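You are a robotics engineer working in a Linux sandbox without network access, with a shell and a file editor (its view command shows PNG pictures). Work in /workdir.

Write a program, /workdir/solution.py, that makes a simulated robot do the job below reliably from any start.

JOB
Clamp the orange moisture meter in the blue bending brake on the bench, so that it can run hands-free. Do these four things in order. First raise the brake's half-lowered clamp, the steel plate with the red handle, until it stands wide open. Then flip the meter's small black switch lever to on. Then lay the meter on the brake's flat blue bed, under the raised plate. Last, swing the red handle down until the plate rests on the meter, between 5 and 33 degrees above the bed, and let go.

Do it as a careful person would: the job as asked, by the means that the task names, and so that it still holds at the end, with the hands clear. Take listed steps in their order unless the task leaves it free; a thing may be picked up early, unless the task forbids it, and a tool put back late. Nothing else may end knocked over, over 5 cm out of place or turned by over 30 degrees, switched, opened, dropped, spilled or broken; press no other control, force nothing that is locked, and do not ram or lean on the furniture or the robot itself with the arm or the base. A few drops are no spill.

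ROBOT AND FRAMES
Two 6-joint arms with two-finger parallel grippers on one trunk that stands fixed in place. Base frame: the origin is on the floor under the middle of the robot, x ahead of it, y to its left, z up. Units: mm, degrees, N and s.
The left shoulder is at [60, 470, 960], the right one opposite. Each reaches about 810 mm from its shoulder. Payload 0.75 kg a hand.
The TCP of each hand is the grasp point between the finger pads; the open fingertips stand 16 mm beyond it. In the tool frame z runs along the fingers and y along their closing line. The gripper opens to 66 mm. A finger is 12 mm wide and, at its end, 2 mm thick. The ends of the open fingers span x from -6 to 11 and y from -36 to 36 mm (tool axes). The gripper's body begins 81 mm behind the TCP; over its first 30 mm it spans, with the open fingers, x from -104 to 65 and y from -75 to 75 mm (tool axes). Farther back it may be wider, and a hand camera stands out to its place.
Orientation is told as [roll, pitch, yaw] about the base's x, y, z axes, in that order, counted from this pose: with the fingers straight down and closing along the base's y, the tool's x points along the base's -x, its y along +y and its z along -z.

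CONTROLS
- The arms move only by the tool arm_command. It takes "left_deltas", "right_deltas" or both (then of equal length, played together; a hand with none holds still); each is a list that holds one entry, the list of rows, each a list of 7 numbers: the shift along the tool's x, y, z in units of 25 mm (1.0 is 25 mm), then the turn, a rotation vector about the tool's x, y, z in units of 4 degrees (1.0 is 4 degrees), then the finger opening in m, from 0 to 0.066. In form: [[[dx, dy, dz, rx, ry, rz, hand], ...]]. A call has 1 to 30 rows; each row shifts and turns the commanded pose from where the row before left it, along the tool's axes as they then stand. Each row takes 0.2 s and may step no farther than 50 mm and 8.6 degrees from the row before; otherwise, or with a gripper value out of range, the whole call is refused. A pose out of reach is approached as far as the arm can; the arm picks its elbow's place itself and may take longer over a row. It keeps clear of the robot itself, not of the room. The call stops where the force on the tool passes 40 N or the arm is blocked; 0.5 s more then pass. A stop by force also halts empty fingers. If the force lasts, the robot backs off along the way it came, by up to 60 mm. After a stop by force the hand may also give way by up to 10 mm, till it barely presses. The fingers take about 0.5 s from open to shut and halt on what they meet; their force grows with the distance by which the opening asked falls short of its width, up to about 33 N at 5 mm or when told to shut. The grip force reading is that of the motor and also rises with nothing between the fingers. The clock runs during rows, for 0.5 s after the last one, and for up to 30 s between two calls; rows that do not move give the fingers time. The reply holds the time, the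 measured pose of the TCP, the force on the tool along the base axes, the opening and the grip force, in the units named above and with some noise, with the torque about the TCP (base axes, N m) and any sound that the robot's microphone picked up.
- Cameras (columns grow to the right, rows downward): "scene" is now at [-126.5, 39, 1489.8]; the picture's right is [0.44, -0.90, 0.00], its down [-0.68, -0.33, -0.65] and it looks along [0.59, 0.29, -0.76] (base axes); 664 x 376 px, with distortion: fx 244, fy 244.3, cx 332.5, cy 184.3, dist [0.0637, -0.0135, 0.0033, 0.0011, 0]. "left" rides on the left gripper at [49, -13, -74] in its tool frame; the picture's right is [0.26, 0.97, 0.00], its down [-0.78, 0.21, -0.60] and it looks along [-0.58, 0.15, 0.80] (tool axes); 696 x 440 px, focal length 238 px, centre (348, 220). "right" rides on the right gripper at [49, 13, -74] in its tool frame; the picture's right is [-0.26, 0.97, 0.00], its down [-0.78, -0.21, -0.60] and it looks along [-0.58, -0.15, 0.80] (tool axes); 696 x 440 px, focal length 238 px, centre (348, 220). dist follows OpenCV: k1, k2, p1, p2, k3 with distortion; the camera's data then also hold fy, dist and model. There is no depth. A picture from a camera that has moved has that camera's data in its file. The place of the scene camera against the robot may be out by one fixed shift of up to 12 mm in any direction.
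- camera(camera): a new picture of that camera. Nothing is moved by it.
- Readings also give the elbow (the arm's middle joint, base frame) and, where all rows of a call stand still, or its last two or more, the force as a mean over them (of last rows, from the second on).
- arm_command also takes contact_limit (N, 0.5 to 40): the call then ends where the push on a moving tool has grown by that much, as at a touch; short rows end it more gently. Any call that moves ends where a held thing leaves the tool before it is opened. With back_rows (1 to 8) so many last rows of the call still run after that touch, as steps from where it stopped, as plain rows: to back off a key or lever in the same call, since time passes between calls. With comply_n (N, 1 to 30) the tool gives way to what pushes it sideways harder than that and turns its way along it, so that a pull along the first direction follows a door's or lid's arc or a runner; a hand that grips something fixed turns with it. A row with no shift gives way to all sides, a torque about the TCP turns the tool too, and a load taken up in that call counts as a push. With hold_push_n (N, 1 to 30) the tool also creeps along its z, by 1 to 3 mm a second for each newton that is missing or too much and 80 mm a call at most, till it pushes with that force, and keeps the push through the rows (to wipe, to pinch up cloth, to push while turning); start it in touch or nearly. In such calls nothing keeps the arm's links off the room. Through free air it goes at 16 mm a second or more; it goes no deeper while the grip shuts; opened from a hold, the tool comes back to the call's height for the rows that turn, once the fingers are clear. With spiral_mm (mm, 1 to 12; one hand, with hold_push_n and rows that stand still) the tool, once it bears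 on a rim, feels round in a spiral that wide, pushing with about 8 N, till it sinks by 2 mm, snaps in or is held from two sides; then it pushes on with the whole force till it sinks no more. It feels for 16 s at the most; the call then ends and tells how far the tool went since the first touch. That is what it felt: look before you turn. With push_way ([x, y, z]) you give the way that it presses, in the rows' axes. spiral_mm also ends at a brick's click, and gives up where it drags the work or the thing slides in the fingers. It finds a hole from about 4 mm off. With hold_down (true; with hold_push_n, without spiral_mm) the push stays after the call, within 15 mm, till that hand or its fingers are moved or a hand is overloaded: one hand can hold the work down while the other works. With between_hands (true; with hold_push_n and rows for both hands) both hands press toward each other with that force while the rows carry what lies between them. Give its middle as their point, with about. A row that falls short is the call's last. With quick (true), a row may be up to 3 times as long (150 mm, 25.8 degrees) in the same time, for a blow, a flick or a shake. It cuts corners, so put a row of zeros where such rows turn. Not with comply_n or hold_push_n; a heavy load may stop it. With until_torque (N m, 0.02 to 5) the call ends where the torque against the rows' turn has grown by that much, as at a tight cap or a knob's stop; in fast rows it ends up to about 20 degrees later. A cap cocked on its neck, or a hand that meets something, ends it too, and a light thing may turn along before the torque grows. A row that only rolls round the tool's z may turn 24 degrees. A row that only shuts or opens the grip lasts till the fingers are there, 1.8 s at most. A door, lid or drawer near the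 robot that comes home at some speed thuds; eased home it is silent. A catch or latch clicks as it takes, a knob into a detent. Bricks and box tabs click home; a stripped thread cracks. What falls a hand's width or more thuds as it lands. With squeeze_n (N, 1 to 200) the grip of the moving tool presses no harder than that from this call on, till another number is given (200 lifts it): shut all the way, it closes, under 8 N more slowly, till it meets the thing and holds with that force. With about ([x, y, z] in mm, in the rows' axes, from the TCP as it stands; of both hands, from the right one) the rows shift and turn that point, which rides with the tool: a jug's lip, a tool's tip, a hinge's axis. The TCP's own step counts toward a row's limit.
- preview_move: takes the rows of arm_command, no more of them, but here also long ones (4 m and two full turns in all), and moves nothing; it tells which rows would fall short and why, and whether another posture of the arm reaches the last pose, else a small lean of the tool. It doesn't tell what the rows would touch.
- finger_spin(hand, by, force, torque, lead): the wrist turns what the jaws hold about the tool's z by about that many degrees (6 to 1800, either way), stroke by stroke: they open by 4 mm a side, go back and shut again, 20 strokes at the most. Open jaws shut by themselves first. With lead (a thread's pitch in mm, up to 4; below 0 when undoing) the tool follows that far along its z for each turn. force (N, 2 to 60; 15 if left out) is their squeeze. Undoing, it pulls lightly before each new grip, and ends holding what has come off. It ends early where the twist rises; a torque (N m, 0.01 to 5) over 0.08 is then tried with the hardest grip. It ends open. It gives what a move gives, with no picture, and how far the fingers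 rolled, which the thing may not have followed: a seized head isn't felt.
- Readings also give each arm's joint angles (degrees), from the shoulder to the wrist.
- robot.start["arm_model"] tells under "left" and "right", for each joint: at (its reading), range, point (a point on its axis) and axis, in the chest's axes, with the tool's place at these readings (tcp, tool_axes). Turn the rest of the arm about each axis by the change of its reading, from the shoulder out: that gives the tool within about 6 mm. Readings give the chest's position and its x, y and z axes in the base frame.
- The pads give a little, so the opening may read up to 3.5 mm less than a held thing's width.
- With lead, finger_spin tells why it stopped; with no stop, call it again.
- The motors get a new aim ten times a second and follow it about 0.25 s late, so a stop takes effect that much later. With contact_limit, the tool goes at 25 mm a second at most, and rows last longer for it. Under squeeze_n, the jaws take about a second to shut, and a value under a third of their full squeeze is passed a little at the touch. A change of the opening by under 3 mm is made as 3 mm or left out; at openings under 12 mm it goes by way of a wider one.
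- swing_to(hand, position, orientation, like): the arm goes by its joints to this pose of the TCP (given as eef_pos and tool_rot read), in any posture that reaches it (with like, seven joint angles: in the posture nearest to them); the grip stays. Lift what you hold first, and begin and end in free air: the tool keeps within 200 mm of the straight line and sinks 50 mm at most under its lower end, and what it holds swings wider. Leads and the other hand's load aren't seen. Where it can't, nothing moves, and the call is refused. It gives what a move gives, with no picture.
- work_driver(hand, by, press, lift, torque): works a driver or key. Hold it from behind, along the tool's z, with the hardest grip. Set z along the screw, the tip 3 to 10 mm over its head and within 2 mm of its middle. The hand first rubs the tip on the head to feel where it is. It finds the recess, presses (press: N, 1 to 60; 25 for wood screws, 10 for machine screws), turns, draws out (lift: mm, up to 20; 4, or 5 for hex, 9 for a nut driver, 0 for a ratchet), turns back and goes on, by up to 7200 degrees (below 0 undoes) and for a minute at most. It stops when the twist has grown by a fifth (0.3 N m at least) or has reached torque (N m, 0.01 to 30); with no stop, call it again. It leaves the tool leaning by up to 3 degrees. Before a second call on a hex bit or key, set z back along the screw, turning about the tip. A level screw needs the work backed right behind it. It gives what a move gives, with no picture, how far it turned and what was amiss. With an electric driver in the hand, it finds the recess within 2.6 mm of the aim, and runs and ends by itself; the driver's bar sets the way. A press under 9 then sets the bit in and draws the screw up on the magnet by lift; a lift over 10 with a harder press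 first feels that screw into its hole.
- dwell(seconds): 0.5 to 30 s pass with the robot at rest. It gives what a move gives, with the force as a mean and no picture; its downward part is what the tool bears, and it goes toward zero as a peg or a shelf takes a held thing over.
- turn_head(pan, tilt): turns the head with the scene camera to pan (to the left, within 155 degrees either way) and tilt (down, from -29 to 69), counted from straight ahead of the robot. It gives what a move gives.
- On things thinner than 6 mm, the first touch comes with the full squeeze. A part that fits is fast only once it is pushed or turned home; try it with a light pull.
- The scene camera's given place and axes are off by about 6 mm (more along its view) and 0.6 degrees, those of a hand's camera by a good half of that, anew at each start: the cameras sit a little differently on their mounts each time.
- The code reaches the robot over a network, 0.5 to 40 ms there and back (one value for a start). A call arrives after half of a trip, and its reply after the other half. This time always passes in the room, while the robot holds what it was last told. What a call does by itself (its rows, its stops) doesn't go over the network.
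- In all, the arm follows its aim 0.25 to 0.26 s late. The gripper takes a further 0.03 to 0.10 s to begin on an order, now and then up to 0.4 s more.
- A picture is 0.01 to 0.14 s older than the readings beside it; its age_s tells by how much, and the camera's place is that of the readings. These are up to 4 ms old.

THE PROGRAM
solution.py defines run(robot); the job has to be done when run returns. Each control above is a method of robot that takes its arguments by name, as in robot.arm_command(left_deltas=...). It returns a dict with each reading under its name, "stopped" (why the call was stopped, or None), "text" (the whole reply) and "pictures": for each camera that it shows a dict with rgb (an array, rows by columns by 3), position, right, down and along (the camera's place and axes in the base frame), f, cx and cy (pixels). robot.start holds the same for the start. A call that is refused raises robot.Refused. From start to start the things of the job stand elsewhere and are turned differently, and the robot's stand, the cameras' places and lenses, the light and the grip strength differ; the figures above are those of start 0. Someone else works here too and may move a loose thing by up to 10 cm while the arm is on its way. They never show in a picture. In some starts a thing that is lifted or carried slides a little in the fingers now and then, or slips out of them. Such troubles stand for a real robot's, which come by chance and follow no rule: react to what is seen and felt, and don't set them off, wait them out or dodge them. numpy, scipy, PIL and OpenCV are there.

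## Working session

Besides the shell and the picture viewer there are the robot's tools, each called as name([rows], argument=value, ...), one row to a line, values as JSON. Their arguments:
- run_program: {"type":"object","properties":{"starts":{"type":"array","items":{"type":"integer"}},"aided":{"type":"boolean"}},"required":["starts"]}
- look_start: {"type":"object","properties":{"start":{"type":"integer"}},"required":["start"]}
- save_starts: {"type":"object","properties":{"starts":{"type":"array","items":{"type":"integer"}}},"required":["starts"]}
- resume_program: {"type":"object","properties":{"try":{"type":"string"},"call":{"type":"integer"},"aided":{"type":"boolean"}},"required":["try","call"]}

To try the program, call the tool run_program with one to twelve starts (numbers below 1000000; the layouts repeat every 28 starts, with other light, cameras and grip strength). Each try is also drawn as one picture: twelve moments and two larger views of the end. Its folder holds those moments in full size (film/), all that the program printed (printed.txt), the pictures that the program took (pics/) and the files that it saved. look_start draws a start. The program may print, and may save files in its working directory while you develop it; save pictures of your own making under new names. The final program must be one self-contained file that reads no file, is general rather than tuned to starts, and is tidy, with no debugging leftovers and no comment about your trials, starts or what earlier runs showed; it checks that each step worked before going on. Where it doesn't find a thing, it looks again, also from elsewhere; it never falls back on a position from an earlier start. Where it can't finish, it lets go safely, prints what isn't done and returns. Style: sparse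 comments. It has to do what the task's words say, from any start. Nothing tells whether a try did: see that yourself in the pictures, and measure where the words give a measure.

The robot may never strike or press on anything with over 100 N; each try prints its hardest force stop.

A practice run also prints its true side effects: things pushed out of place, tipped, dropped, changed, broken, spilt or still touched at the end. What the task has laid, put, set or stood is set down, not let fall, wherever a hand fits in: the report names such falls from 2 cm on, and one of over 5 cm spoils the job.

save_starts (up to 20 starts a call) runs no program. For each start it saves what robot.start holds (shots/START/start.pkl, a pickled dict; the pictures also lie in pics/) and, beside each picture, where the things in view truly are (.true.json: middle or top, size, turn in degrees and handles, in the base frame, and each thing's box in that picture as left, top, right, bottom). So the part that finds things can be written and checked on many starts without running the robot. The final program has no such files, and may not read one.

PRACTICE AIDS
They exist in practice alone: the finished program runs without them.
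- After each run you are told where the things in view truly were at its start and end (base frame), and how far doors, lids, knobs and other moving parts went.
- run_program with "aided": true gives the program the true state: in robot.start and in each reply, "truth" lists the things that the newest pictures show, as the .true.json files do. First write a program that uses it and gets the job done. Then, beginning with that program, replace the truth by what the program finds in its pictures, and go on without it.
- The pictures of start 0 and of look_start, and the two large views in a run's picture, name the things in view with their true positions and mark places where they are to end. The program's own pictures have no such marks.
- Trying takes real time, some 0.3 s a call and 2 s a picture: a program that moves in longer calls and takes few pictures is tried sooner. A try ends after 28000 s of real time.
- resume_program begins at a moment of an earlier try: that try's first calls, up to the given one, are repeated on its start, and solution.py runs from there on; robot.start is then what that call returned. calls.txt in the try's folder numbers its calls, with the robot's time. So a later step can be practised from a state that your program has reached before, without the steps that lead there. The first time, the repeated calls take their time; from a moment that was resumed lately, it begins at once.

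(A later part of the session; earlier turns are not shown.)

```bash
cd /workdir && ls && wc -l src/*.py && cat src/h_job.py
```

```text
dev
pics
runs
shots
solution.py
src
start0
summ.py
  159 src/a_geo.py
   74 src/b_kin.py
  191 src/c_arm.py
  183 src/d_see.py
  129 src/e_find.py
  181 src/f_sight.py
  255 src/g_plan.py
  414 src/h_job.py
 1586 total


# ---------------------------------------------------------------- the job

PARKED = np.array([25.0, -45.0, 110.0, 0.0, 100.0, 0.0])
HANDLE_GAP = 44.0
WIDE_OPEN = CLAMP_OPEN - 4
HEAD_VIEWS = ((15, 45), (-10, 45), (40, 45), (15, 25), (-35, 30), (60, 30))


def hover(tool):
    """The pose before a grasp, with the fingertips just above the case."""
    return shifted(backed(tool, 26), UP * 26 * (1 + tool[2, 2]))


class Job:
    def __init__(self, robot):
        self.rig = Rig(robot)
        self.arms = list(self.rig.arms.values())
        self.sight = Sight(self.rig)
        self.plan = Planner(self.rig, self.sight)
        self.holder = self.grasp = self.held = None
        self.raised = False
        for arm in self.arms:
            self.sight.calibrate(arm, robot.start["pictures"][arm.side])

    # ---- getting about and finding things

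    def travel(self, arm, goal):
        """Go through free air to a tool pose or to joint angles."""
        for _ in range(6):
            q = arm.solve(goal)[0] if goal.ndim == 2 else goal
            if not arm.follow(self.plan.arm_route(arm, q), 36.0):
                return
        raise Trouble(f"the {arm.side} arm is held up on its way")

    def park(self, *busy):
        for arm in self.arms:
            if arm not in busy and np.abs(arm.q - PARKED).max() > 8:
                self.travel(arm, PARKED)

    @staticmethod
    def withdraw(arm):
        arm.straight(backed(arm.pose, 55))
        arm.set_grip(OPEN)

    def free_hands(self):
        """Let go of everything, the meter only where it lies, and take the arms out of the way."""
        for arm in self.arms:
            if arm.grip < OPEN and arm is not self.holder:
                self.withdraw(arm)
        self.park(self.holder)
        if self.held is not None:
            self.set_down(self.sight.beneath(self.sight.meter))
        elif self.holder:
            self.let_go()
        self.park()

    def find_brake(self):
        if self.sight.find_brake(self.sight.scene_view()):
            return
        for pan, tilt in HEAD_VIEWS:
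            self.rig.call("turn_head", pan=pan, tilt=tilt)
            if self.sight.find_brake(self.sight.scene_view()):
                return
        raise Trouble("the brake is not to be seen")

    def find_meter(self):
        sight = self.sight
        if sight.survey().meter_clear:
            return
        self.park()
        if sight.survey().meter_clear:
            return
        for arm, tool in self.plan.lookouts():
            self.park(arm)
            self.travel(arm, tool)
            if sight.look(arm).meter_clear:
                return
        raise Trouble("the meter is not to be seen")

    # ---- the clamp

    def handle(self, angle):
        return self.sight.brake @ handle_pose(angle)

    def take_handle(self):
        sight = self.sight
        arm = max(self.arms, key=lambda arm: arm.solve(self.handle(np.linspace(10, 90, 9)))[1].min())
        self.park()
        self.travel(arm, backed(self.handle(sight.angle), 90))
        for back in (45, 28):
            fit = sight.look_at_clamp(arm, 2)
            if not fit.clamp_clear:
                raise Trouble("the hand's camera doesn't show the clamp")
            if fit.meter_gone and sight.on_bed(sight.meter) and sight.angle > WIDE_OPEN:
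                raise Trouble("the meter is no longer on the bed")
            arm.straight(backed(self.handle(sight.angle), back), within=3)
        arm.set_grip(HANDLE_GAP)
        arm.straight(self.handle(sight.angle), pace=10, within=3.5)
        return arm

    def turn_clamp(self, arm, stop):
        """Turn the clamp by its handle till it meets what stops it near this angle; tells where it then stands."""
        def turned():
            _, y, z = apply(inverse(self.sight.brake @ clamp_frame(0)), arm.pose[:3, 3])
            return np.degrees(np.arctan2(z, -y))

        aim = angle = self.sight.angle
        offset, way, jams = angle - turned(), np.sign(stop - angle), 0
        while jams < 2 and way * (aim - angle) < 24 and way * (angle - stop) < 7:
            target = aim + way * max(way * (stop - aim), 2.5)
            halted = arm.trace(self.handle(np.linspace(aim, target, 30)), 8, False, self.handle(aim))
            gain = way * (turned() + offset - angle)
            angle += way * gain
            aim = angle if halted else target
            if way * (angle - stop) > -2 and (halted or gain < 1.1):
                break
            jams += bool(halted) and gain < 1.5
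        return np.clip(angle - 2 * way, 0, CLAMP_OPEN)

    def swing(self, stop):
        """Take the handle, turn the clamp to a stop and let go. Gives what the hand's and the scene camera then show."""
        arm = self.take_handle()
        try:
            if 8 < arm.set_grip(0) < 19:
                self.sight.angle = self.turn_clamp(arm, stop)
        finally:
            arm.relax(0.8)
            arm.set_grip(HANDLE_GAP)
        self.withdraw(arm)
        near = self.sight.look_at_clamp(arm, 5)
        self.park()
        far = self.sight.survey()
        if not near.clamp_clear and not far.clamp_clear:
            raise Trouble("the clamp is not to be seen")
        return near, far

    def raise_clamp(self):
        for _ in range(4):
            if self.sight.angle > WIDE_OPEN:
                break
            self.swing(CLAMP_OPEN)
        self.raised = self.sight.angle > WIDE_OPEN - 4
        if not self.raised:
            raise Trouble("the clamp doesn't stand wide open")

    def resting_angle(self):
        """The angle at which the plate meets the meter's case."""
        top = np.stack(np.meshgrid(np.linspace(-22, 22, 9), np.linspace(-59, 59, 25), [28.0]), -1).reshape(-1, 3)
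        angles = np.arange(40, 0, -0.25)
        points = apply(inverse(self.sight.brake @ clamp_frame(angles)) @ self.sight.meter, top)
        return angles[np.argmax(CLAMP_PLATE.distance(points).min(1) < 1.5)]

    def lower_clamp(self):
        resting = self.resting_angle()
        for _ in range(3):
            fits = self.swing(resting)
            if any(fit.meter_gone for fit in fits) or self.sight.angle < resting - 4:
                raise Trouble("the meter is not under the plate")
            if self.sight.angle < resting + 3:
                return
        raise Trouble("the plate doesn't come down on the meter")

    # ---- the meter

    def confirm(self, arm, expected):
        """Look at the meter and make sure that it lies about where it was planned for."""
        fit = self.sight.look(arm)
        distance, angle = gap(self.sight.meter, expected)
        if not fit.meter_clear or distance > 14 or angle > 9:
            raise Trouble("the meter isn't where it was")

    def straddle(self, arm, grasp):
        """Bring the open fingers down on both sides of the case; tells whether they got there."""
        sight, expected = self.sight, self.sight.meter

        def aside():
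            return abs((inverse(sight.meter) @ arm.pose)[0, 3])

        self.travel(arm, backed(expected @ grasp, VIEW_BACK))
        self.confirm(arm, expected)
        for allowed in np.linspace(2.2, 3.6, 6):
            arm.straight(backed(hover(sight.meter @ grasp), 20))
            arm.straight(hover(sight.meter @ grasp), within=2)
            self.confirm(arm, expected)
            goal = sight.meter @ grasp
            if aside() > allowed:
                arm.straight(hover(goal), within=2)
            if aside() > allowed:
                continue
            arm.press(goal, 7)
            short = gap(arm.pose, goal)[0]
            if short > 3.5 and (short < 10 or aside() < 2.5):
                arm.straight(goal, pace=7, within=3)
            if gap(arm.pose, goal)[0] < 7:
                return True
        arm.straight(backed(goal, VIEW_BACK))
        return False

    def take(self, arm, grasp):
        self.park(arm)
        if not self.straddle(arm, grasp):
            raise Trouble("the fingers don't get down round the meter")
        self.holder, self.grasp = arm, grasp
        if not 49 < arm.set_grip(0) < 60:
            raise Trouble("the meter isn't in the fingers")
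        self.held = inverse(arm.pose) @ self.sight.meter
        self.held[1, 3] = 0.0
        if not self.watch() and not self.watch():
            self.held = None
            raise Trouble("the meter doesn't sit right in the fingers")

    def watch(self):
        """Find how the meter sits in the hand; tells whether the picture showed that."""
        arm = self.holder
        if arm.reading("opening") < 45:
            self.held = None
            raise Trouble("the meter slipped out of the fingers")
        seen = self.sight.look(arm, self.held).meter_clear
        if seen:
            self.held = inverse(arm.pose) @ self.sight.meter
        self.sight.meter = arm.pose @ self.held
        return seen

    def let_go(self):
        arm = self.holder
        arm.relax()
        arm.set_grip(OPEN)
        tool, self.holder, self.held = arm.pose, None, None
        self.sight.meter = self.sight.beneath(self.sight.meter)
        arm.straight(hover(tool), pace=10)
        arm.straight(backed(tool, VIEW_BACK))

    def bearing(self):
        """The hand's pose on a level meter, and by how much the meter hangs down from that level."""
        level = pose(inverse(self.held)[:3, 3], self.grasp[:3, :3])
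        return level, -apply(level @ self.held, [(x, y, 0) for x in (-22, 22) for y in (-58, 58)])[:, 2].min()

    def convey(self, goal, path=None):
        """Bring the held meter to just above a goal, in stages with a look after each."""
        arm = self.holder
        for _ in range(30):
            if path is None:
                path = self.plan.meter_route(arm, self.grasp, goal)
                if path is None:
                    raise Trouble("there is no free way for the meter")
            level, droop = self.bearing()
            stage, path = shifted(path[:7] @ level, UP * droop), path[7:]
            halted = arm.trace(np.concatenate([line(arm.pose, stage[0])[1:-1], stage]), 11)
            self.watch()
            distance = gap(arm.pose, stage[-1])[0]
            if not len(path) and distance < 14:
                return
            if halted or distance > 10:
                path = None
        raise Trouble("the meter doesn't get to its place")

    def set_down(self, goal):
        arm = self.holder
        arm.straight(shifted(goal @ self.bearing()[0], 6 * UP), pace=7, within=3)
        self.watch()
        depth = 2.0
        for _ in range(4):
            halted = arm.press(shifted(goal @ self.bearing()[0], -depth * UP), 5)
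            self.watch()
            height = self.sight.meter[2, 3] - goal[2, 3]
            if height < 3:
                break
            depth += 0 if halted else height
        self.let_go()

    def carry(self, arm, grasp, goal):
        origin, path = self.sight.meter, self.plan.meter_route(arm, grasp, goal)
        if path is None:
            return False
        self.take(arm, grasp)
        try:
            self.convey(goal, path if gap(self.sight.meter, origin)[0] < 6 else None)
        except Trouble as trouble:
            if self.held is None:
                raise
            print(f"Putting the meter back: {trouble}.")
            goal = origin
            self.convey(goal)
        self.set_down(goal)
        if not self.sight.look(arm).meter_clear:
            raise Trouble("the meter doesn't lie where it was put")
        return True

    def close_in(self, arm, touch, expected):
        """Bring a hand from its viewpoint close to a pose on the meter."""
        self.confirm(arm, expected)
        arm.straight(backed(self.sight.meter @ touch, 30), within=2.5)
        self.confirm(arm, expected)

    def tow(self, arm, pinch, goal):
        """Take the meter by its lever and draw it along the bench."""
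        sight, expected = self.sight, self.sight.meter
        self.park(arm)
        self.travel(arm, backed(expected @ pinch, VIEW_BACK))
        self.close_in(arm, pinch, expected)
        arm.set_grip(PINCH_GAP)
        arm.straight(sight.meter @ pinch, pace=8, within=2.5)
        try:
            if 3 < arm.set_grip(0) < 18:
                arm.press(shifted(goal @ pinch, 2 * UP), 7)
                sight.meter = sight.lay_flat(arm.pose @ inverse(pinch))
        finally:
            arm.relax()
            arm.set_grip(PINCH_GAP)
        self.withdraw(arm)
        if not sight.look(arm).meter_clear:
            raise Trouble("the meter doesn't lie where it was drawn")
        return True

    def stroke(self, arm, push, step):
        """Push the lever with the shut fingers, steering their tip along its upper end; tells whether it clicked."""
        meter = self.sight.meter
        aim = start = meter @ STROKE[0] @ push
        arm.set_grip(0)
        arm.straight(start, pace=10, within=2)
        self.rig.heard = ""
        for _ in range(int(90 / step)):
            aside, ahead, above = (inverse(meter @ STROKE[0]) @ arm.pose @ inverse(push))[:3, 3]
            if "click" in self.rig.heard or ahead > 46:
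                break
            before, aim = aim, shifted(aim, meter[:3, :3] @ np.clip([-0.6 * aside, step, -0.6 * above], -step, step))
            if arm.trace(aim[None], 3 * step, False, before):
                break
        arm.straight(start)
        self.withdraw(arm)
        return "click" in self.rig.heard

    def flip(self, holder, grasp, push):
        """One hand holds the meter on the bench while the other pushes its lever."""
        sight, pusher = self.sight, self.plan.other(holder)
        self.take(holder, grasp)
        if not sight.lit:
            holder.press(shifted(holder.pose, -4 * UP), 14)
            expected = sight.meter = sight.lay_flat(sight.meter)
            self.travel(pusher, backed(expected @ STROKE[0] @ push, VIEW_BACK))
            for step in (4, 7, 10):
                self.close_in(pusher, STROKE[0] @ push, expected)
                sight.lit = sight.lit or self.stroke(pusher, push, step)
                if sight.lit:
                    break
            self.park(holder)
            self.watch()
        self.let_go()
        if not sight.look(holder).meter_clear:
            raise Trouble("the meter doesn't lie where it was held")
        if not sight.lit:
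            self.plan.distrust(push)
        return True

    def laid(self):
        """Whether the meter lies on the bed with its case under the plate and its lever clear of it."""
        if self.sight.meter is None:
            return False
        local = inverse(self.sight.brake) @ self.sight.meter
        lever = np.linalg.norm((apply(local, [(-8, -11, 58), (8, -11, 58)]) - [0, 0, HINGE_Z])[:, 1:], axis=1).min()
        return (self.sight.on_bed(self.sight.meter) and abs(local[0, 3]) < 72 and -160 < local[1, 3] < -120
                and abs(yaw_of(local)) < 75 and lever > 135 and 11 < self.resting_angle() < 28)

    def work_meter(self):
        """Switch the meter on and lay it on the bed, moving it on the bench where the arms need that."""
        for moves in range(9):
            if self.sight.lit and self.laid():
                return
            options = self.plan.options(self.sight.lit, DETOUR * max(1, moves - 1.5))
            if not any(getattr(self, action)(*arguments) for action, *arguments in options):
                raise Trouble("the meter lies out of reach")
        raise Trouble("the meter isn't switched on and laid on the bed")

    # ---- the whole

    def do(self):
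        self.find_brake()
        self.sight.survey()
        troubles = collections.Counter()
        while True:
            try:
                if troubles:
                    self.free_hands()
                self.raise_clamp()
                self.find_meter()
                self.work_meter()
                return self.lower_clamp()
            except Trouble as trouble:
                troubles[str(trouble)] += 1
                if troubles[str(trouble)] > 5 or sum(troubles.values()) > 14:
                    raise
                print(f"Trying again: {trouble}.")

    def give_up(self, trouble):
        if self.sight.brake is not None:
            try:
                self.free_hands()
            except Trouble as further:
                print(f"The hands are not clear: {further}.")
        steps = {"raising the clamp": self.raised, "switching the meter on": self.sight.lit,
                 "laying the meter on the bed": self.laid(), "lowering the plate onto the meter": False}
        print(f"Stopped because {trouble}. Not done: {', '.join(step for step, done in steps.items() if not done)}.")


def run(robot):
    job = Job(robot)
    try:
        job.do()
    except Trouble as trouble:
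        job.give_up(trouble)
    else:
        print(f"Done: the meter is on, and the plate rests on it at {job.sight.angle:.0f} degrees.")
```

```bash
cd /workdir && cat src/g_plan.py
```

```text
# ---------------------------------------------------------------- planning

def grasp_pose(along, tilt, facing):
    """A grasp across the meter's case. The hand leans back from the end that its camera faces."""
    return pose([0, along, 21.0 - 0.04 * abs(tilt)], turn(2, 90 - 90 * facing) @ turn(0, tilt) @ turn(2, 270) @ DOWN)


def push_pose(tilt, heading):
    """A hand with the tip of its shut fingers at the origin, leaning back from +y."""
    return pose(axes=turn(2, heading) @ turn(0, tilt) @ turn(2, 270) @ DOWN) @ pose([-3.6, 0, -16])


def handle_pose(angle):
    """The grasp of the handle's near leg in the brake's frame. It pivots a little to stay off the bed and wall."""
    nod = -10 + 30 * (np.asarray(angle, float) - 15) / 70
    axes = turn(2, 22) @ turn(1, -nod) @ np.array([[0, 0, 1], [0, -1, 0], [1, 0, 0.0]])
    return clamp_frame(angle) @ pose([-BAR_HALF, BAR[1], 32], axes) @ pose([0, 0, 5])


def backed(T, by):
    return T @ pose([0, 0, -by])


CARRIES = [(along, tilt, facing) for facing in (1, -1) for tilt in (-15, 0, 10, 20, 30, 38, 44, 50, 55, 60)
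           for along in (-36, -22, -10, 2, 14)]
CARRY_POSES = np.array([grasp_pose(along * facing, tilt, facing) for along, tilt, facing in CARRIES])
CARRY_COSTS = np.array([0.12 * abs(along + 7 * np.sin(np.radians(tilt))) + 2 * (tilt < 0) for along, tilt, _ in CARRIES])
HOLD_POSES = np.array([grasp_pose(along, tilt, -1) for along in (22, 36) for tilt in range(0, 51, 10)])
PUSH_POSES = np.array([push_pose(tilt, heading) for tilt in (20, 30, 40, 50) for heading in range(-60, 61, 20)])
PUSH_COSTS = 3 * (1 - PUSH_POSES[:, 0, 1] ** 2)
STROKE = pose([(0, -58, 47), (0, -20, 47)])
PINCHES = [(tilt, heading, skew) for tilt in range(-30, 71, 10) for heading in (0, 90, 180, 270) for skew in (-15, 0, 15)]
PINCH_POSES = np.array([pose([0, 0, 21]) @ push_pose(tilt, heading + skew) @ pose([0, 0, 8]) for tilt, heading, skew in PINCHES])
PINCH_COSTS = np.array([0.3 * abs(skew) + 0.02 * abs(tilt - 35) for tilt, _, skew in PINCHES])
PINCH_GAP = 30.0
METER_SPHERES = (np.array([(x, y, 14) for x in (-14, 14) for y in np.linspace(-51, 51, 6)] + [(0, 70, 14), (0, -28, 45)], float),
                 np.array([14.5] * 13 + [18.0]))
VIEW_BACK = 75.0
AMPLE, CRAMPED, LEAST, DETOUR = 18.0, 6.0, 3.0, 3.5
LIFT_BENCH, LIFT_BED = 16.0, 30.0
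Stops = collections.namedtuple("Stops", "poses ease roll")


def spacing(a, b):
    """The least gap between two sets of spheres, each given as centres (..., n, 3) and radii."""
    distance = np.linalg.norm(a[0][..., :, None, :] - b[0][..., None, :, :], axis=-1)
    return (distance - a[1][:, None] - b[1]).min((-1, -2))


def on_bench(local):
    """How far points of the brake's frame lie inside the bench's near edges."""
    return np.minimum(local[..., 0] - BENCH_CORNER[0], local[..., 1] - BENCH_CORNER[1])


class Planner:
    """Chooses grasps and places by their ease: the least room, in mm, that they leave to things and joint limits."""

    def __init__(self, rig, sight):
        self.arms, self.sight = list(rig.arms.values()), sight
        self.spots = self.beds = self.lay_worth = self.flip_worth = None
        self.push_costs = PUSH_COSTS

    def furniture(self, bench=True):
        things = BRAKE_BODY + Boxes(SURROUNDINGS.items[not bench:]) + (CLAMP_PLATE + CLAMP_HANDLE).moved(clamp_frame(self.sight.angle))
        return things.moved(self.sight.brake) + ROBOT_STAND

    def other(self, arm):
        return self.arms[1 - self.arms.index(arm)]

    def clearance(self, arm, q, things, opening=OPEN, tips=0.0):
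        centres, radii = arm.spheres(q, opening)
        room = things.distance(centres) - radii
        room[..., FINGERTIPS] += tips
        return room.min(-1)

    def ease(self, arm, tools, opening=OPEN):
        q, room = arm.solve(tools)
        ease = np.minimum(1.5 * room, AMPLE)
        near = ease > 0
        if near.any():
            ease[near] = np.minimum(ease[near], self.clearance(arm, q[near], self.furniture(), opening, AMPLE - 2))
        return ease - 0.15 * np.maximum(48 - q[..., 2], 0)

    def reach_ease(self, arm, meters, tools):
        """For each meter pose and each tool pose on it, with the way in."""
        tools = meters[:, None] @ tools
        return np.minimum(self.ease(arm, tools), self.ease(arm, backed(tools, VIEW_BACK)) + 3)

    def stops(self, meters):
        """Places of the meter with the ease of each arm's grasps there, and the wrist's roll in them."""
        ease = np.hstack([self.reach_ease(arm, meters, CARRY_POSES) - CARRY_COSTS for arm in self.arms])
        roll = np.hstack([arm.solve(meters[:, None] @ CARRY_POSES)[0][..., 5] for arm in self.arms])
        return Stops(meters, ease, roll)

    @staticmethod
    def links(start, goal):
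        """Ease of carrying the meter, by start, goal and grasp."""
        turns = np.abs(wrap(np.subtract.outer(*([yaw_of(T) for T in stops.poses] for stops in (start, goal)))))
        unwound = (np.abs(start.roll[:, None] - goal.roll) < 160) & (turns < 140)[..., None]
        return np.where(unwound, np.minimum(start.ease[:, None], goal.ease), -np.inf)

    def flips(self, meters):
        """Ease by meter pose, holding arm, its grasp and the other hand's pose."""
        table = []
        for holder in self.arms:
            pusher = self.other(holder)
            holds, pushes = meters[:, None] @ HOLD_POSES, meters[:, None] @ STROKE[1] @ PUSH_POSES
            push = np.minimum(self.reach_ease(pusher, meters, STROKE[0] @ PUSH_POSES), self.ease(pusher, pushes, 0.0))
            ease = np.minimum(self.reach_ease(holder, meters, HOLD_POSES)[:, :, None], push[:, None] - self.push_costs)
            m, h, p = np.nonzero(ease > 0)
            (a, ra), (b, rb) = (arm.spheres(arm.solve(T)[0], OPEN) for arm, T in ((holder, holds), (pusher, pushes)))
            apart = spacing((a[m, h, 12:], ra[12:]), (b[m, p, 12:], rb[12:]))
            ease[m, h, p] = np.minimum(ease[m, h, p], 0.5 * apart)
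            table.append(ease)
        dragged = apply(inverse(self.sight.brake) @ meters, METER_SPHERES[0] + [0, 20, 0])
        ahead = (BRAKE_BODY.distance(dragged) - METER_SPHERES[1]).min(1) + 10
        return np.minimum(np.stack(table, 1), np.where(self.sight.on_bed(meters), 0, ahead)[:, None, None, None])

    def distrust(self, push):
        """Count against the pushes that are like one that failed."""
        self.push_costs = self.push_costs + 3.0 * np.array([gap(push, other)[1] < 25 for other in PUSH_POSES])
        self.prepare()

    def prepare(self):
        """Rate spots on the bench by how well the job goes on from them."""
        brake = self.sight.brake
        x, y, yaw = np.mgrid[-230:-139:15, -245:-119:20, -180:180:15].reshape(3, -1)
        spots = pose(np.c_[x, y, 0 * x], turn(2, yaw))
        body = apply(spots, METER_SPHERES[0])
        inside = on_bench(body).min(1) - 14
        fit = (inside > 0) & ((BRAKE_BODY.distance(body) - METER_SPHERES[1]).min(1) > 18)
        self.spots = self.stops(brake @ spots[fit])
        self.spots.ease[:] -= 0.12 * np.maximum(25 - inside[fit], 0)[:, None]

        x, y, yaw = np.mgrid[-60:21:10, -146:-137:8, -60:61:5].reshape(3, -1)
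        beds = pose(np.c_[x, y, np.full(len(x), BED_Z)], turn(2, yaw))
        fit = (METER_SOLID.distance(apply(inverse(beds), GAUGE_PINS)).min(1) > 15) & (np.abs(yaw) >= 20)
        self.beds = self.stops(brake @ beds[fit])
        lifted = self.stops(shifted(self.beds.poses, UP * LIFT_BED))
        self.beds.ease[:] = np.minimum(self.beds.ease, lifted.ease) - 0.05 * np.abs(x[fit])[:, None]

        moves = self.links(self.spots, self.spots).max(2)

        def spread(worth):
            for _ in range(3):
                worth = np.maximum(worth, np.minimum(moves, worth).max(1) - DETOUR)
            return worth

        self.lay_worth = spread(self.links(self.spots, self.beds).max((1, 2)))
        self.flip_worth = spread(np.minimum(self.flips(self.spots.poses).max((1, 2, 3)), self.lay_worth + DETOUR))

    def options(self, switched, detour):
        """What to do next with the meter, best first: flip its lever, carry it to the bed or a spot, or else tow it."""
        if self.spots is None:
            self.prepare()
        meter = self.sight.meter
        now, found = self.stops(meter[None]), []
        goals = [(self.spots, self.lay_worth if switched else self.flip_worth, detour)]
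        if switched:
            goals.append((self.beds, np.full(len(self.beds.poses), np.inf), 0.0))
        else:
            ease = self.flips(meter[None])[0]
            for k in np.argsort(-ease, axis=None)[:3]:
                side, hold, push = np.unravel_index(k, ease.shape)
                found.append((ease.flat[k], ease.flat[k], ("flip", self.arms[side], HOLD_POSES[hold], PUSH_POSES[push])))
        for goal, onward, cost in goals:
            distance, angle = np.array([gap(meter, place) for place in goal.poses]).T
            ease = self.links(now, goal)[0]
            worth = np.minimum(ease, onward[:, None]) + 0.05 * (now.ease + goal.ease - 2 * AMPLE)
            worth -= (cost + 0.003 * distance + 0.006 * angle)[:, None]
            worth[(distance < 12) & (angle < 10)] = -np.inf
            for k in np.argsort(-worth.max(0))[:6]:
                i, (side, grasp) = worth[:, k].argmax(), divmod(k, len(CARRY_POSES))
                found.append((worth[i, k], ease[i, k], ("carry", self.arms[side], CARRY_POSES[grasp], goal.poses[i])))
        if not self.sight.on_bed(meter):
            found += [(np.inf if now.ease.max() < CRAMPED else -np.inf, AMPLE, tow) for tow in self.tows(meter, switched)]
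        return [option for _, ease, option in sorted(found, key=lambda item: -item[0]) if ease > LEAST]

    def tows(self, meter, switched):
        """The best way to draw the meter by its lever to where there is room for a grasp of its case."""
        brake = self.sight.brake
        x, y = np.mgrid[-120:121:15, -90:91:15].reshape(2, -1)
        ways = shifted(meter, np.linspace(0, 1, 6)[:, None, None] * (np.c_[x, y, 0 * x] @ brake[:3, :3].T))
        body = apply(inverse(brake) @ ways, METER_SPHERES[0])
        room = np.minimum(BRAKE_BODY.distance(body) - METER_SPHERES[1], on_bench(body)).min(2)
        goals = ways[-1, (room >= np.minimum(room[0] - 1, 12)).all(0) & (room[-1] > 12) & (np.hypot(x, y) > 20)]
        if not len(goals):
            return
        worth = self.stops(goals).ease.max(1) - 0.03 * np.linalg.norm(goals[:, :3, 3] - meter[:3, 3], axis=1)
        pinches = pose(LEVER_PIVOT, turn(0, -LEVER_LEAN if switched else LEVER_LEAN)) @ PINCH_POSES
        tools, case, table = meter @ pinches, Boxes(METER_SOLID.items[:1]).moved(meter), []
        for arm in self.arms:
            start = np.min([self.ease(arm, tools, PINCH_GAP), self.ease(arm, backed(tools, 30)) + 3,
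                            self.ease(arm, backed(tools, VIEW_BACK)) + 3,
                            self.clearance(arm, arm.solve(tools)[0], case, PINCH_GAP) + 12], 0)
            ease = np.minimum(start, self.ease(arm, goals[:, None] @ pinches, PINCH_GAP))
            table.append(np.where(ease > LEAST, ease + worth[:, None] - PINCH_COSTS, -np.inf))
        side, goal, pinch = np.unravel_index(np.argmax(table), np.shape(table))
        if table[side][goal, pinch] > -np.inf:
            yield "tow", self.arms[side], pinches[pinch], goals[goal]

    def lookouts(self):
        """Tool poses from which a hand's camera overlooks the bench beside and before the brake."""
        for x, y in ((-210, -240), (-90, -250), (-220, -100)):
            tools = self.sight.brake @ pose([x, y, 150]) @ PUSH_POSES
            ease = np.array([self.ease(arm, tools) for arm in self.arms]) + 3 * PUSH_POSES[:, 2, 2] ** 2
            side, best = np.unravel_index(ease.argmax(), ease.shape)
            if ease[side, best] > 10:
                yield self.arms[side], tools[best]

    def arm_route(self, arm, goal):
        things = self.furniture()
        if self.sight.meter is not None:
            things += METER_SOLID.moved(self.sight.meter)
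        other = self.other(arm)
        beside = other.spheres(other.q, other.reading("opening"))

        def clearance(q):
            return np.minimum(self.clearance(arm, q, things, arm.grip), spacing(arm.spheres(q, arm.grip), beside))

        path = route(arm.q, goal, MM_PER_DEGREE, (arm.kin.low, arm.kin.high), clearance, 30.0)
        if path is None:
            raise Trouble(f"no free way for the {arm.side} arm")
        return path

    def lifted(self, meter):
        """A level pose that clears the bench or the bed."""
        height = self.sight.brake[2, 3] + (BED_Z + LIFT_BED if self.sight.on_bed(meter) else LIFT_BENCH)
        return flat_pose(*meter[:2, 3], max(meter[2, 3], height), yaw_of(meter))

    def meter_route(self, arm, grasp, goal):
        """Level poses of the held meter to just above a goal, or None. It stays over the bench and rises well beside the brake."""
        brake, things, raised = self.sight.brake, self.furniture(), self.furniture(bench=False)
        overhang = boxes([(-165, 165, -210, 0, 62, BED_Z + 12)], brake)
        a, b = (np.r_[T[:3, 3], yaw_of(T)] for T in map(self.lifted, (self.sight.meter, goal)))
        b[3] = a[3] + wrap(b[3] - a[3])

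        def poses(states):
            return pose(states[:, :3], turn(2, states[:, 3]))

        def clearance(states):
            T = poses(states)
            q, room = arm.solve(T @ grasp)
            centres = apply(T, METER_SPHERES[0])
            body = (raised.distance(centres) - METER_SPHERES[1]).min(1)
            case = (overhang.distance(centres) - METER_SPHERES[1])[:, :-1].min(1)
            edge = on_bench(apply(inverse(brake), states[:, :3])) - 15
            return np.min([2.5 * room, self.clearance(arm, q, things, OPEN, AMPLE), body, case, edge], 0)

        low, high = np.minimum(a, b), np.maximum(a, b)
        limits = low - [150, 150, 0, 45], high + [150, 150, 0, 45]
        path = route(a, b, np.array([1, 1, 1, 2.0]), limits, clearance, 15.0)
        return None if path is None else poses(path)
```

```bash
cd /workdir && cat src/a_geo.py src/b_kin.py src/c_arm.py
```

```text
"""Clamp the moisture meter in the bending brake.

Lengths are in mm and angles in degrees; a pose is a 4x4 matrix in the base frame.
The brake's frame lies on the bench top under the middle of the clamp's hinge: x along the
hinge, y toward the wall. The meter's frame lies under the middle of its case: y toward the pins.
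"""
import collections
import itertools

import cv2
import numpy as np
from scipy.sparse.csgraph import dijkstra
from scipy.spatial.transform import Rotation

SIDES = ("left", "right")
DOWN = np.diag([-1.0, 1.0, -1.0])
UP = np.array([0.0, 0.0, 1.0])
OPEN = 66.0

BENCH_Z = 860.0
BENCH_CORNER = (-270.7, -296.0)
BED_Z = 100.0
GAUGE_PINS = np.array([(-50.0, -60.0, 104.0), (50.0, -60.0, 104.0)])
HINGE_Z = 121.0
CLAMP_OPEN = 85.0
BAR = np.array([0.0, -85.0, 59.0])
BAR_HALF, BAR_RADIUS = 94.5, 7.5
DISPLAY_Z = 28.8
LEVER_PIVOT, LEVER_LEAN = (0.0, -27.7, 30.0), 25.0


class Trouble(Exception):
    """A step can't be done or didn't work."""


# ---------------------------------------------------------------- geometry

def unit(v):
    v = np.asarray(v, float)
    return v / np.linalg.norm(v, axis=-1, keepdims=True)


def wrap(angle):
    return (angle + 180.0) % 360.0 - 180.0


def pose(position=(0, 0, 0), axes=np.eye(3)):
    position, axes = np.asarray(position, float), np.asarray(axes, float)
    T = np.zeros(np.broadcast_shapes(position.shape[:-1], axes.shape[:-2]) + (4, 4))
    T[..., :3, :3], T[..., :3, 3], T[..., 3, 3] = axes, position, 1.0
    return T


def turn(axis, angle):
    """Rotation matrices about axis 0, 1 or 2."""
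    angle = np.radians(np.asarray(angle, float))
    i, j = (axis + 1) % 3, (axis + 2) % 3
    R = np.zeros(angle.shape + (3, 3))
    R[..., axis, axis] = 1.0
    R[..., i, i] = R[..., j, j] = np.cos(angle)
    R[..., j, i] = np.sin(angle)
    R[..., i, j] = -np.sin(angle)
    return R


def from_vector(v):
    return Rotation.from_rotvec(v, degrees=True).as_matrix()


def to_vector(R):
    return Rotation.from_matrix(R).as_rotvec(degrees=True)


def inverse(T):
    return np.linalg.inv(T)


def apply(T, points):
    return np.asarray(points, float) @ np.swapaxes(T[..., :3, :3], -1, -2) + (
        T[..., None, :3, 3] if T.ndim > 2 else T[:3, 3])


def shifted(T, by):
    return pose(by) @ T


def yaw_of(T):
    return float(np.degrees(np.arctan2(T[1, 0], T[0, 0])))


def flat_pose(x, y, z, yaw):
    return pose([x, y, z], turn(2, yaw))


def gap(A, B):
    """Distance and angle between two poses."""
    return np.linalg.norm(A[:3, 3] - B[:3, 3]), np.linalg.norm(to_vector(A[:3, :3].T @ B[:3, :3]))


def line(A, B, step=8.0):
    """Poses along the straight way from A to B, both included."""
    distance, angle = gap(A, B)
    t = np.linspace(0, 1, int(max(distance, 3 * angle) / step) + 2)[:, None]
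    axes = A[:3, :3] @ from_vector(t * to_vector(A[:3, :3].T @ B[:3, :3]))
    return pose(A[:3, 3] + t * (B[:3, 3] - A[:3, 3]), axes)


def clamp_frame(angle):
    return pose([0, 0, HINGE_Z], turn(0, -np.asarray(angle, float)))


class Boxes:
    """A set of boxes, each given by a pose and its x, y and z spans in that pose."""

    def __init__(self, items):
        self.items = list(items)
        spans = np.array([s for _, s in self.items], float).reshape(-1, 3, 2)
        self.frames = np.array([T for T, _ in self.items]) @ pose(spans.mean(2))
        self.half = np.diff(spans)[..., 0] / 2

    def __add__(self, other):
        return Boxes(self.items + other.items)

    def moved(self, T):
        return Boxes((T @ F, spans) for F, spans in self.items)

    def distance(self, points):
        flat = points.reshape(-1, 3).astype(np.float32)
        best = np.full(len(flat), np.inf, np.float32)
        for F, half in zip(inverse(self.frames).astype(np.float32), self.half.astype(np.float32)):
            d = np.abs(F[:3, :3] @ flat.T + F[:3, 3:]) - half[:, None]
            best = np.minimum(best, np.sqrt((np.maximum(d, 0) ** 2).sum(0)) + np.minimum(d.max(0), 0))
        return best.reshape(points.shape[:-1])

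    def hides(self, eye, points):
        hidden = np.zeros(len(points), bool)
        for F, half in zip(inverse(self.frames), self.half - 0.4):
            start = apply(F, eye)
            way = apply(F, points) - start + 1e-9
            a, b = (-half - start) / way, (half - start) / way
            enter, leave = np.minimum(a, b).max(1), np.maximum(a, b).min(1)
            hidden |= (enter < leave) & (enter < 1) & (leave > 0)
        return hidden


def boxes(spans, T=np.eye(4)):
    return Boxes((T, s) for s in spans)


BRAKE_BODY = boxes([(-130, 130, -133, 13, 4, 100), (-130, 130, -197, -137.5, 89, 100),
                    (-130, -111.5, -14, 14, 100, 133), (111.5, 130, -14, 14, 100, 133),
                    (-155, -135, -147, -115.5, 4, 84), (135, 155, -147, -115.5, 4, 84),
                    (-169.3, 169.3, -154, 50, 0, 4)])
CLAMP_PLATE = boxes([(-105, 105, -130, -73, -18, -7), (-103, -85, -94, 0, -7, 7.5), (85, 103, -94, 0, -7, 7.5)])
CLAMP_HANDLE = boxes([(-102, 102, -92.5, -77.5, 51.5, 66.5), (-102, -87, -92.5, -77.5, 7, 52), (87, 102, -92.5, -77.5, 7, 52)])
SURROUNDINGS = boxes([(-272, 1200, -297, 545, -200, 0), (-245, -202, 84, 176, 0, 640), (-252, 1200, 123, 140, 0, 700),
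                      (-165, 1200, -20, 125, 408, 570), (135, 190, -295, -110, 90, 140), (-120, 1200, 140, 545, 0, 600)])
ROBOT_STAND = boxes([(-400, 160, -620, 620, 700, 890), (-400, -80, -200, 200, 890, 1700)])
METER_SOLID = boxes([(-28, 28, -65, 65, 0, 28), (-8, 8, -43, -12, 28, 57)])


# ---------------------------------------------------------------- arm model

HAND_SPHERES = 25
FINGERTIPS = [0, 1, 2, 6, 7, 8]


def hand_spheres(side, opening):
    """Centres and radii, in the tool frame, of spheres that cover the hand."""
    mirror = 1 if side == "right" else -1
    finger = [(-1, 1, 12, 4.5), (6, 1, 12, 4.5), (1, 3, 0, 8), (-1, 7, -17, 14), (-4, 13, -40, 21), (-5, 14, -62, 25)]
    balls = [(x, way * (opening / 2 + y), z, r) for way in (-1, 1) for x, y, z, r in finger]
    balls += [(x, y, -96, 26) for x in (-20, 10) for y in (-50, -17, 17, 50)]
    balls += [(52, 13 * mirror, -80, 20), (-78, 0, -119, 40), (-42, 0, -128, 27), (0, 0, -135, 40), (0, 0, -168, 40)]
    balls = np.array(balls, float)
    return balls[:, :3], balls[:, 3]


class Kinematics:
    """One arm: base turn, shoulder, elbow and a spherical wrist that is kept bent one way."""

    def __init__(self, start, side):
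        model = start["arm_model"][side]
        points = np.array(model["point"]) + start["chest position"]
        upper = points[3] - points[1]
        self.side = side
        self.mirror = np.sign(model["axis"][0][2])
        self.shoulder = points[1]
        self.upper = np.linalg.norm(upper)
        self.fore = np.linalg.norm(points[5] - points[3])
        self.hand = np.linalg.norm(np.array(model["tcp"]) - model["point"][5])
        self.crank = np.degrees(np.arctan2((upper @ turn(2, self.mirror * model["at"][0]))[0], upper[2])) - model["at"][1]
        self.low, self.high = (np.delete(model["range"], 2, 0) + [6, -6]).T
        self.low[2], self.low[4] = 20.0, 14.0

    def links(self, q):
        """Elbow, wrist and tool pose at joint angles q (..., 6)."""
        q = np.moveaxis(np.asarray(q, float), -1, 0)
        base = turn(2, self.mirror * q[0])
        elbow = self.shoulder + self.upper * (base @ turn(1, q[1] + self.crank))[..., 2]
        fore = base @ turn(1, q[1] + q[2])
        wrist = elbow + self.fore * fore[..., 2]
        axes = fore @ turn(2, self.mirror * q[3]) @ turn(1, q[4]) @ turn(2, self.mirror * q[5])
        return elbow, wrist, pose(wrist + self.hand * axes[..., 2], axes)

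    def tool(self, q):
        return self.links(q)[2]

    def solve(self, T):
        """Joint angles for tool poses T, and the least room they leave to a joint limit or to full stretch."""
        w = T[..., :3, 3] - self.hand * T[..., :3, 2] - self.shoulder
        reach = np.linalg.norm(w, axis=-1)
        heading = np.degrees(np.arctan2(w[..., 1], w[..., 0]))
        bend = np.arccos(np.clip((reach ** 2 - self.upper ** 2 - self.fore ** 2) / (2 * self.upper * self.fore), -1, 0.99))
        lean = np.degrees(np.arccos(w[..., 2] / reach)
                          - np.arctan2(self.fore * np.sin(bend), self.upper + self.fore * np.cos(bend)))
        bend = np.degrees(bend)
        W = np.swapaxes(turn(2, heading) @ turn(1, lean + bend), -1, -2) @ T[..., :3, :3]
        wrist = np.degrees([np.arctan2(W[..., 1, 2], W[..., 0, 2]), np.arccos(np.clip(W[..., 2, 2], -1, 1)),
                            np.arctan2(W[..., 2, 1], -W[..., 2, 0])])
        q = np.stack([self.mirror * heading, lean - self.crank, bend + self.crank,
                      self.mirror * wrist[0], wrist[1], self.mirror * wrist[2]], -1)
        room = np.minimum(q - self.low, self.high - q)
        room[..., 2] = np.minimum(self.high[2] - q[..., 2], 0.6 * (self.upper + self.fore - 1 - reach))
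        return q, room.min(-1)

    def spheres(self, q, opening):
        elbow, wrist, T = self.links(q)
        centres, radii = hand_spheres(self.side, opening)
        links = [wrist + t * (elbow - wrist) for t in np.linspace(0, 1, 8)]
        links += [elbow + t * (self.shoulder - elbow) for t in (0.2, 0.4, 0.6)]
        return (np.concatenate([apply(T, centres), np.stack(links, -2)], -2),
                np.r_[radii, 45, 45, 45, 38, 38, 42, 55, 62, 55, 40, 40])


# ---------------------------------------------------------------- motion

MM_PER_DEGREE = np.array([9.0, 10.0, 8.0, 3.5, 4.0, 2.0])
# Where each joint comes to rest against its aim, after turning backward and forward, and how that grows with reach.
JOINT_LAG = np.array([[0.18, 2.1, 0.55, -0.2, 0.35, 0.2], [-0.12, -0.1, -0.3, -0.55, -0.05, -0.15]])
LAG_PER_MM = np.array([[0, 0.45, -0.2, 0, 0, 0], [0, 0.14, -0.13, 0, 0, 0]]) / 100
LAG_SHARED = np.array([0.5, 0.3, 0.4, 0.8, 0.8, 0.8])


def route(start, goal, scale, limits, clearance, margin):
    """Shortest path through a random road map that keeps its distance. scale turns states into mm."""
    ends = clearance(np.array([start, goal]))
    rng = np.random.default_rng(0)

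    def leg(a, b):
        return np.linspace(a, b, int(np.linalg.norm((b - a) * scale) / 10) + 2)

    def free(states, margin):
        away = np.linalg.norm((states[:, None] - [start, goal]) * scale, axis=2)
        return clearance(states) >= np.minimum(margin, (ends - 3 + 0.12 * away).min(1))

    if free(leg(start, goal), margin).all():
        return leg(start, goal)
    size = 40 + 0.1 * np.linalg.norm((goal - start) * scale)
    for count, spread, margin in ((200, size, margin), (400, 1.7 * size, margin), (700, 2.4 * size, 0.6 * margin)):
        nodes = start + rng.random((count, 1)) * (goal - start) + rng.normal(size=(count, len(scale))) * spread / scale
        nodes = np.clip(nodes, *limits)
        nodes = np.vstack([start, goal, nodes[free(nodes, margin + 2)]])
        cost = np.linalg.norm((nodes[:, None] - nodes) * scale, axis=2) ** 1.2
        checked = set()
        for _ in range(200):
            before = dijkstra(cost, indices=1, return_predecessors=True)[1]
            if before[0] < 0:
                break
            chain = [0]
            while chain[-1] != 1:
                chain.append(before[chain[-1]])
            legs = list(zip(chain, chain[1:]))
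            for a, b in legs:
                if (a, b) not in checked:
                    if not free(leg(nodes[a], nodes[b]), margin).all():
                        cost[a, b] = cost[b, a] = 0
                        break
                    checked.add((a, b))
            else:
                return np.vstack([leg(nodes[a], nodes[b]) for a, b in legs])
    return None


class Arm:
    """Moves one arm along joint paths, making up for the friction and sag of its joints."""

    def __init__(self, rig, side):
        self.rig, self.side = rig, side
        self.kin = Kinematics(rig.state, side)
        self.aim = self.q
        self.learnt = np.zeros((2, 6))
        self.forward = np.ones(6, bool)
        self.grip = OPEN
        self.shift, self.twist = np.zeros(3), np.eye(3)

    def reading(self, name):
        return self.rig.state[f"{self.side}_{name}"]

    @property
    def q(self):
        return np.delete(self.reading("joint angles"), 2)

    @property
    def read_pose(self):
        axes = Rotation.from_euler("xyz", self.reading("tool_rot"), degrees=True).as_matrix() @ DOWN
        return pose(self.reading("eef_pos"), axes)

    @property
    def pose(self):
        """The tool's pose as corrected by the last look through its camera."""
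        T = self.read_pose
        return pose(T[:3, 3] + self.shift, self.twist @ T[:3, :3])

    def solve(self, T):
        return self.kin.solve(pose(T[..., :3, 3] - self.shift, self.twist.T @ T[..., :3, :3]))

    def spheres(self, q, opening):
        centres, radii = self.kin.spheres(q, opening)
        tcp = self.kin.tool(q)[..., None, :3, 3]
        centres[..., :HAND_SPHERES, :] = tcp + (centres[..., :HAND_SPHERES, :] - tcp) @ self.twist.T
        return centres + self.shift, radii

    def lag(self, q):
        reach = np.linalg.norm((self.kin.links(q)[1] - self.kin.shoulder)[:2])
        lag = JOINT_LAG + LAG_PER_MM * (max(reach, 200) - 450) + self.learnt
        return np.maximum(lag[0], lag[1]), lag[1]

    def send(self, aims, rest=0):
        """Command these joint angles, a row each; tells why the arm stopped short, if it did."""
        poses = self.kin.tool(np.vstack([self.aim, *aims]))
        rows = []
        for step in inverse(poses[:-1]) @ poses[1:]:
            distance, angle = gap(np.eye(4), step)
            parts = line(np.eye(4), step, 24.0) if distance > 48 or angle > 8.2 else [np.eye(4), step]
            for a, b in zip(parts, parts[1:]):
                d = inverse(a) @ b
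                rows.append([*d[:3, 3] / 25, *to_vector(d[:3, :3]) / 4])
        rows = [[*map(float, row), self.grip / 1000] for row in rows + [[0] * 6] * rest]
        for i in range(0, len(rows), 30):
            reply = self.rig.call("arm_command", **{f"{self.side}_deltas": [rows[i:i + 30]]})
            stop = reply["stopped"] or next((key for key in reply if "out of reach" in key), None)
            if stop:
                for arm in self.rig.arms.values() if reply["stopped"] else [self]:
                    arm.aim = arm.q
                return stop
        self.aim = np.vstack([self.aim, *aims])[-1]
        return None

    def follow(self, path, pace, free=True, start=None):
        """Run along a joint path by `pace` mm a row. Only a run through free air teaches the lag."""
        before = self.q
        path = np.vstack([before if start is None else start, path])
        run = np.r_[0, np.cumsum(np.linalg.norm(np.diff(path, axis=0) * MM_PER_DEGREE, axis=1))]
        stations = np.linspace(0, run[-1], int(run[-1] / pace) + 2)
        path = np.stack([np.interp(stations, run, joint) for joint in path.T], 1)
        self.learnt *= np.exp(-run[-1] / 600)
        aims, extreme = [], path[0]
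        for q in path[1:]:
            moves = (np.abs(q - extreme) * MM_PER_DEGREE > 0.7) | ((q > extreme) == self.forward)
            self.forward = np.where(moves, q > extreme, self.forward)
            extreme = np.where(moves, q, extreme)
            aims.append(q - np.where(~self.forward, *self.lag(q)))
        stop = self.send(aims, rest=int(free))
        if free and not stop:
            share = np.where([~self.forward, self.forward], 1.0, LAG_SHARED * (np.abs(self.q - before) > 0.35))
            self.learnt = np.clip(self.learnt + share * np.clip(self.q - path[-1], -1, 1), -1.5, 1.5)
        return stop

    def trace(self, poses, pace, free=True, start=None):
        """Run along tool poses."""
        path, room = self.solve(poses)
        if room.min() < -5.5 or np.abs(np.diff(np.vstack([self.q, path]), axis=0)).max() > 40:
            raise Trouble(f"the {self.side} arm can't reach")
        return self.follow(path, pace, free, None if start is None else self.solve(start)[0])

    def straight(self, goal, pace=14.0, within=np.inf):
        """Move the tool straight through free air, and trim till it is `within` so many mm of the goal.

        At long reach the joints' friction alone can set off the force stop, so it goes on while it gains ground.
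        """
        trims = 0
        for _ in range(14):
            before = gap(self.pose, goal)[0]
            stop = self.trace(line(self.pose, goal)[1:], pace)
            trims += not stop
            if gap(self.pose, goal)[0] > before - 2 if stop else trims > 2 or max(gap(self.pose, goal)) < within:
                break
        return stop

    def press(self, goal, pace):
        """Move the tool straight toward a pose where it may meet something."""
        return self.trace(line(self.pose, goal)[1:], pace, free=False)

    def relax(self, share=1.0):
        """Take the push out of the joints."""
        most, least = self.lag(self.q)
        slack = np.clip(self.q - self.aim, 0.8 * least + 0.2 * most, 0.2 * least + 0.8 * most)
        self.send([self.aim + share * (self.q - slack - self.aim)])

        self.grip = opening
        self.send([], rest=5)
        return self.reading("opening")


class Rig:
    """The robot with its latest readings."""

    def __init__(self, robot):
        self.robot, self.state, self.heard = robot, dict(robot.start), ""
        self.arms = {side: Arm(self, side) for side in SIDES}

    def call(self, name, **arguments):
        try:
            reply = getattr(self.robot, name)(**arguments)
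        except self.robot.Refused as refusal:
            raise Trouble(f"{name} was refused ({refusal})") from refusal
        self.state.update(reply)
        self.heard += str(reply.get("heard", ""))
        return reply

    def picture(self, camera):
        return self.call("camera", camera=camera)["pictures"][camera]
```

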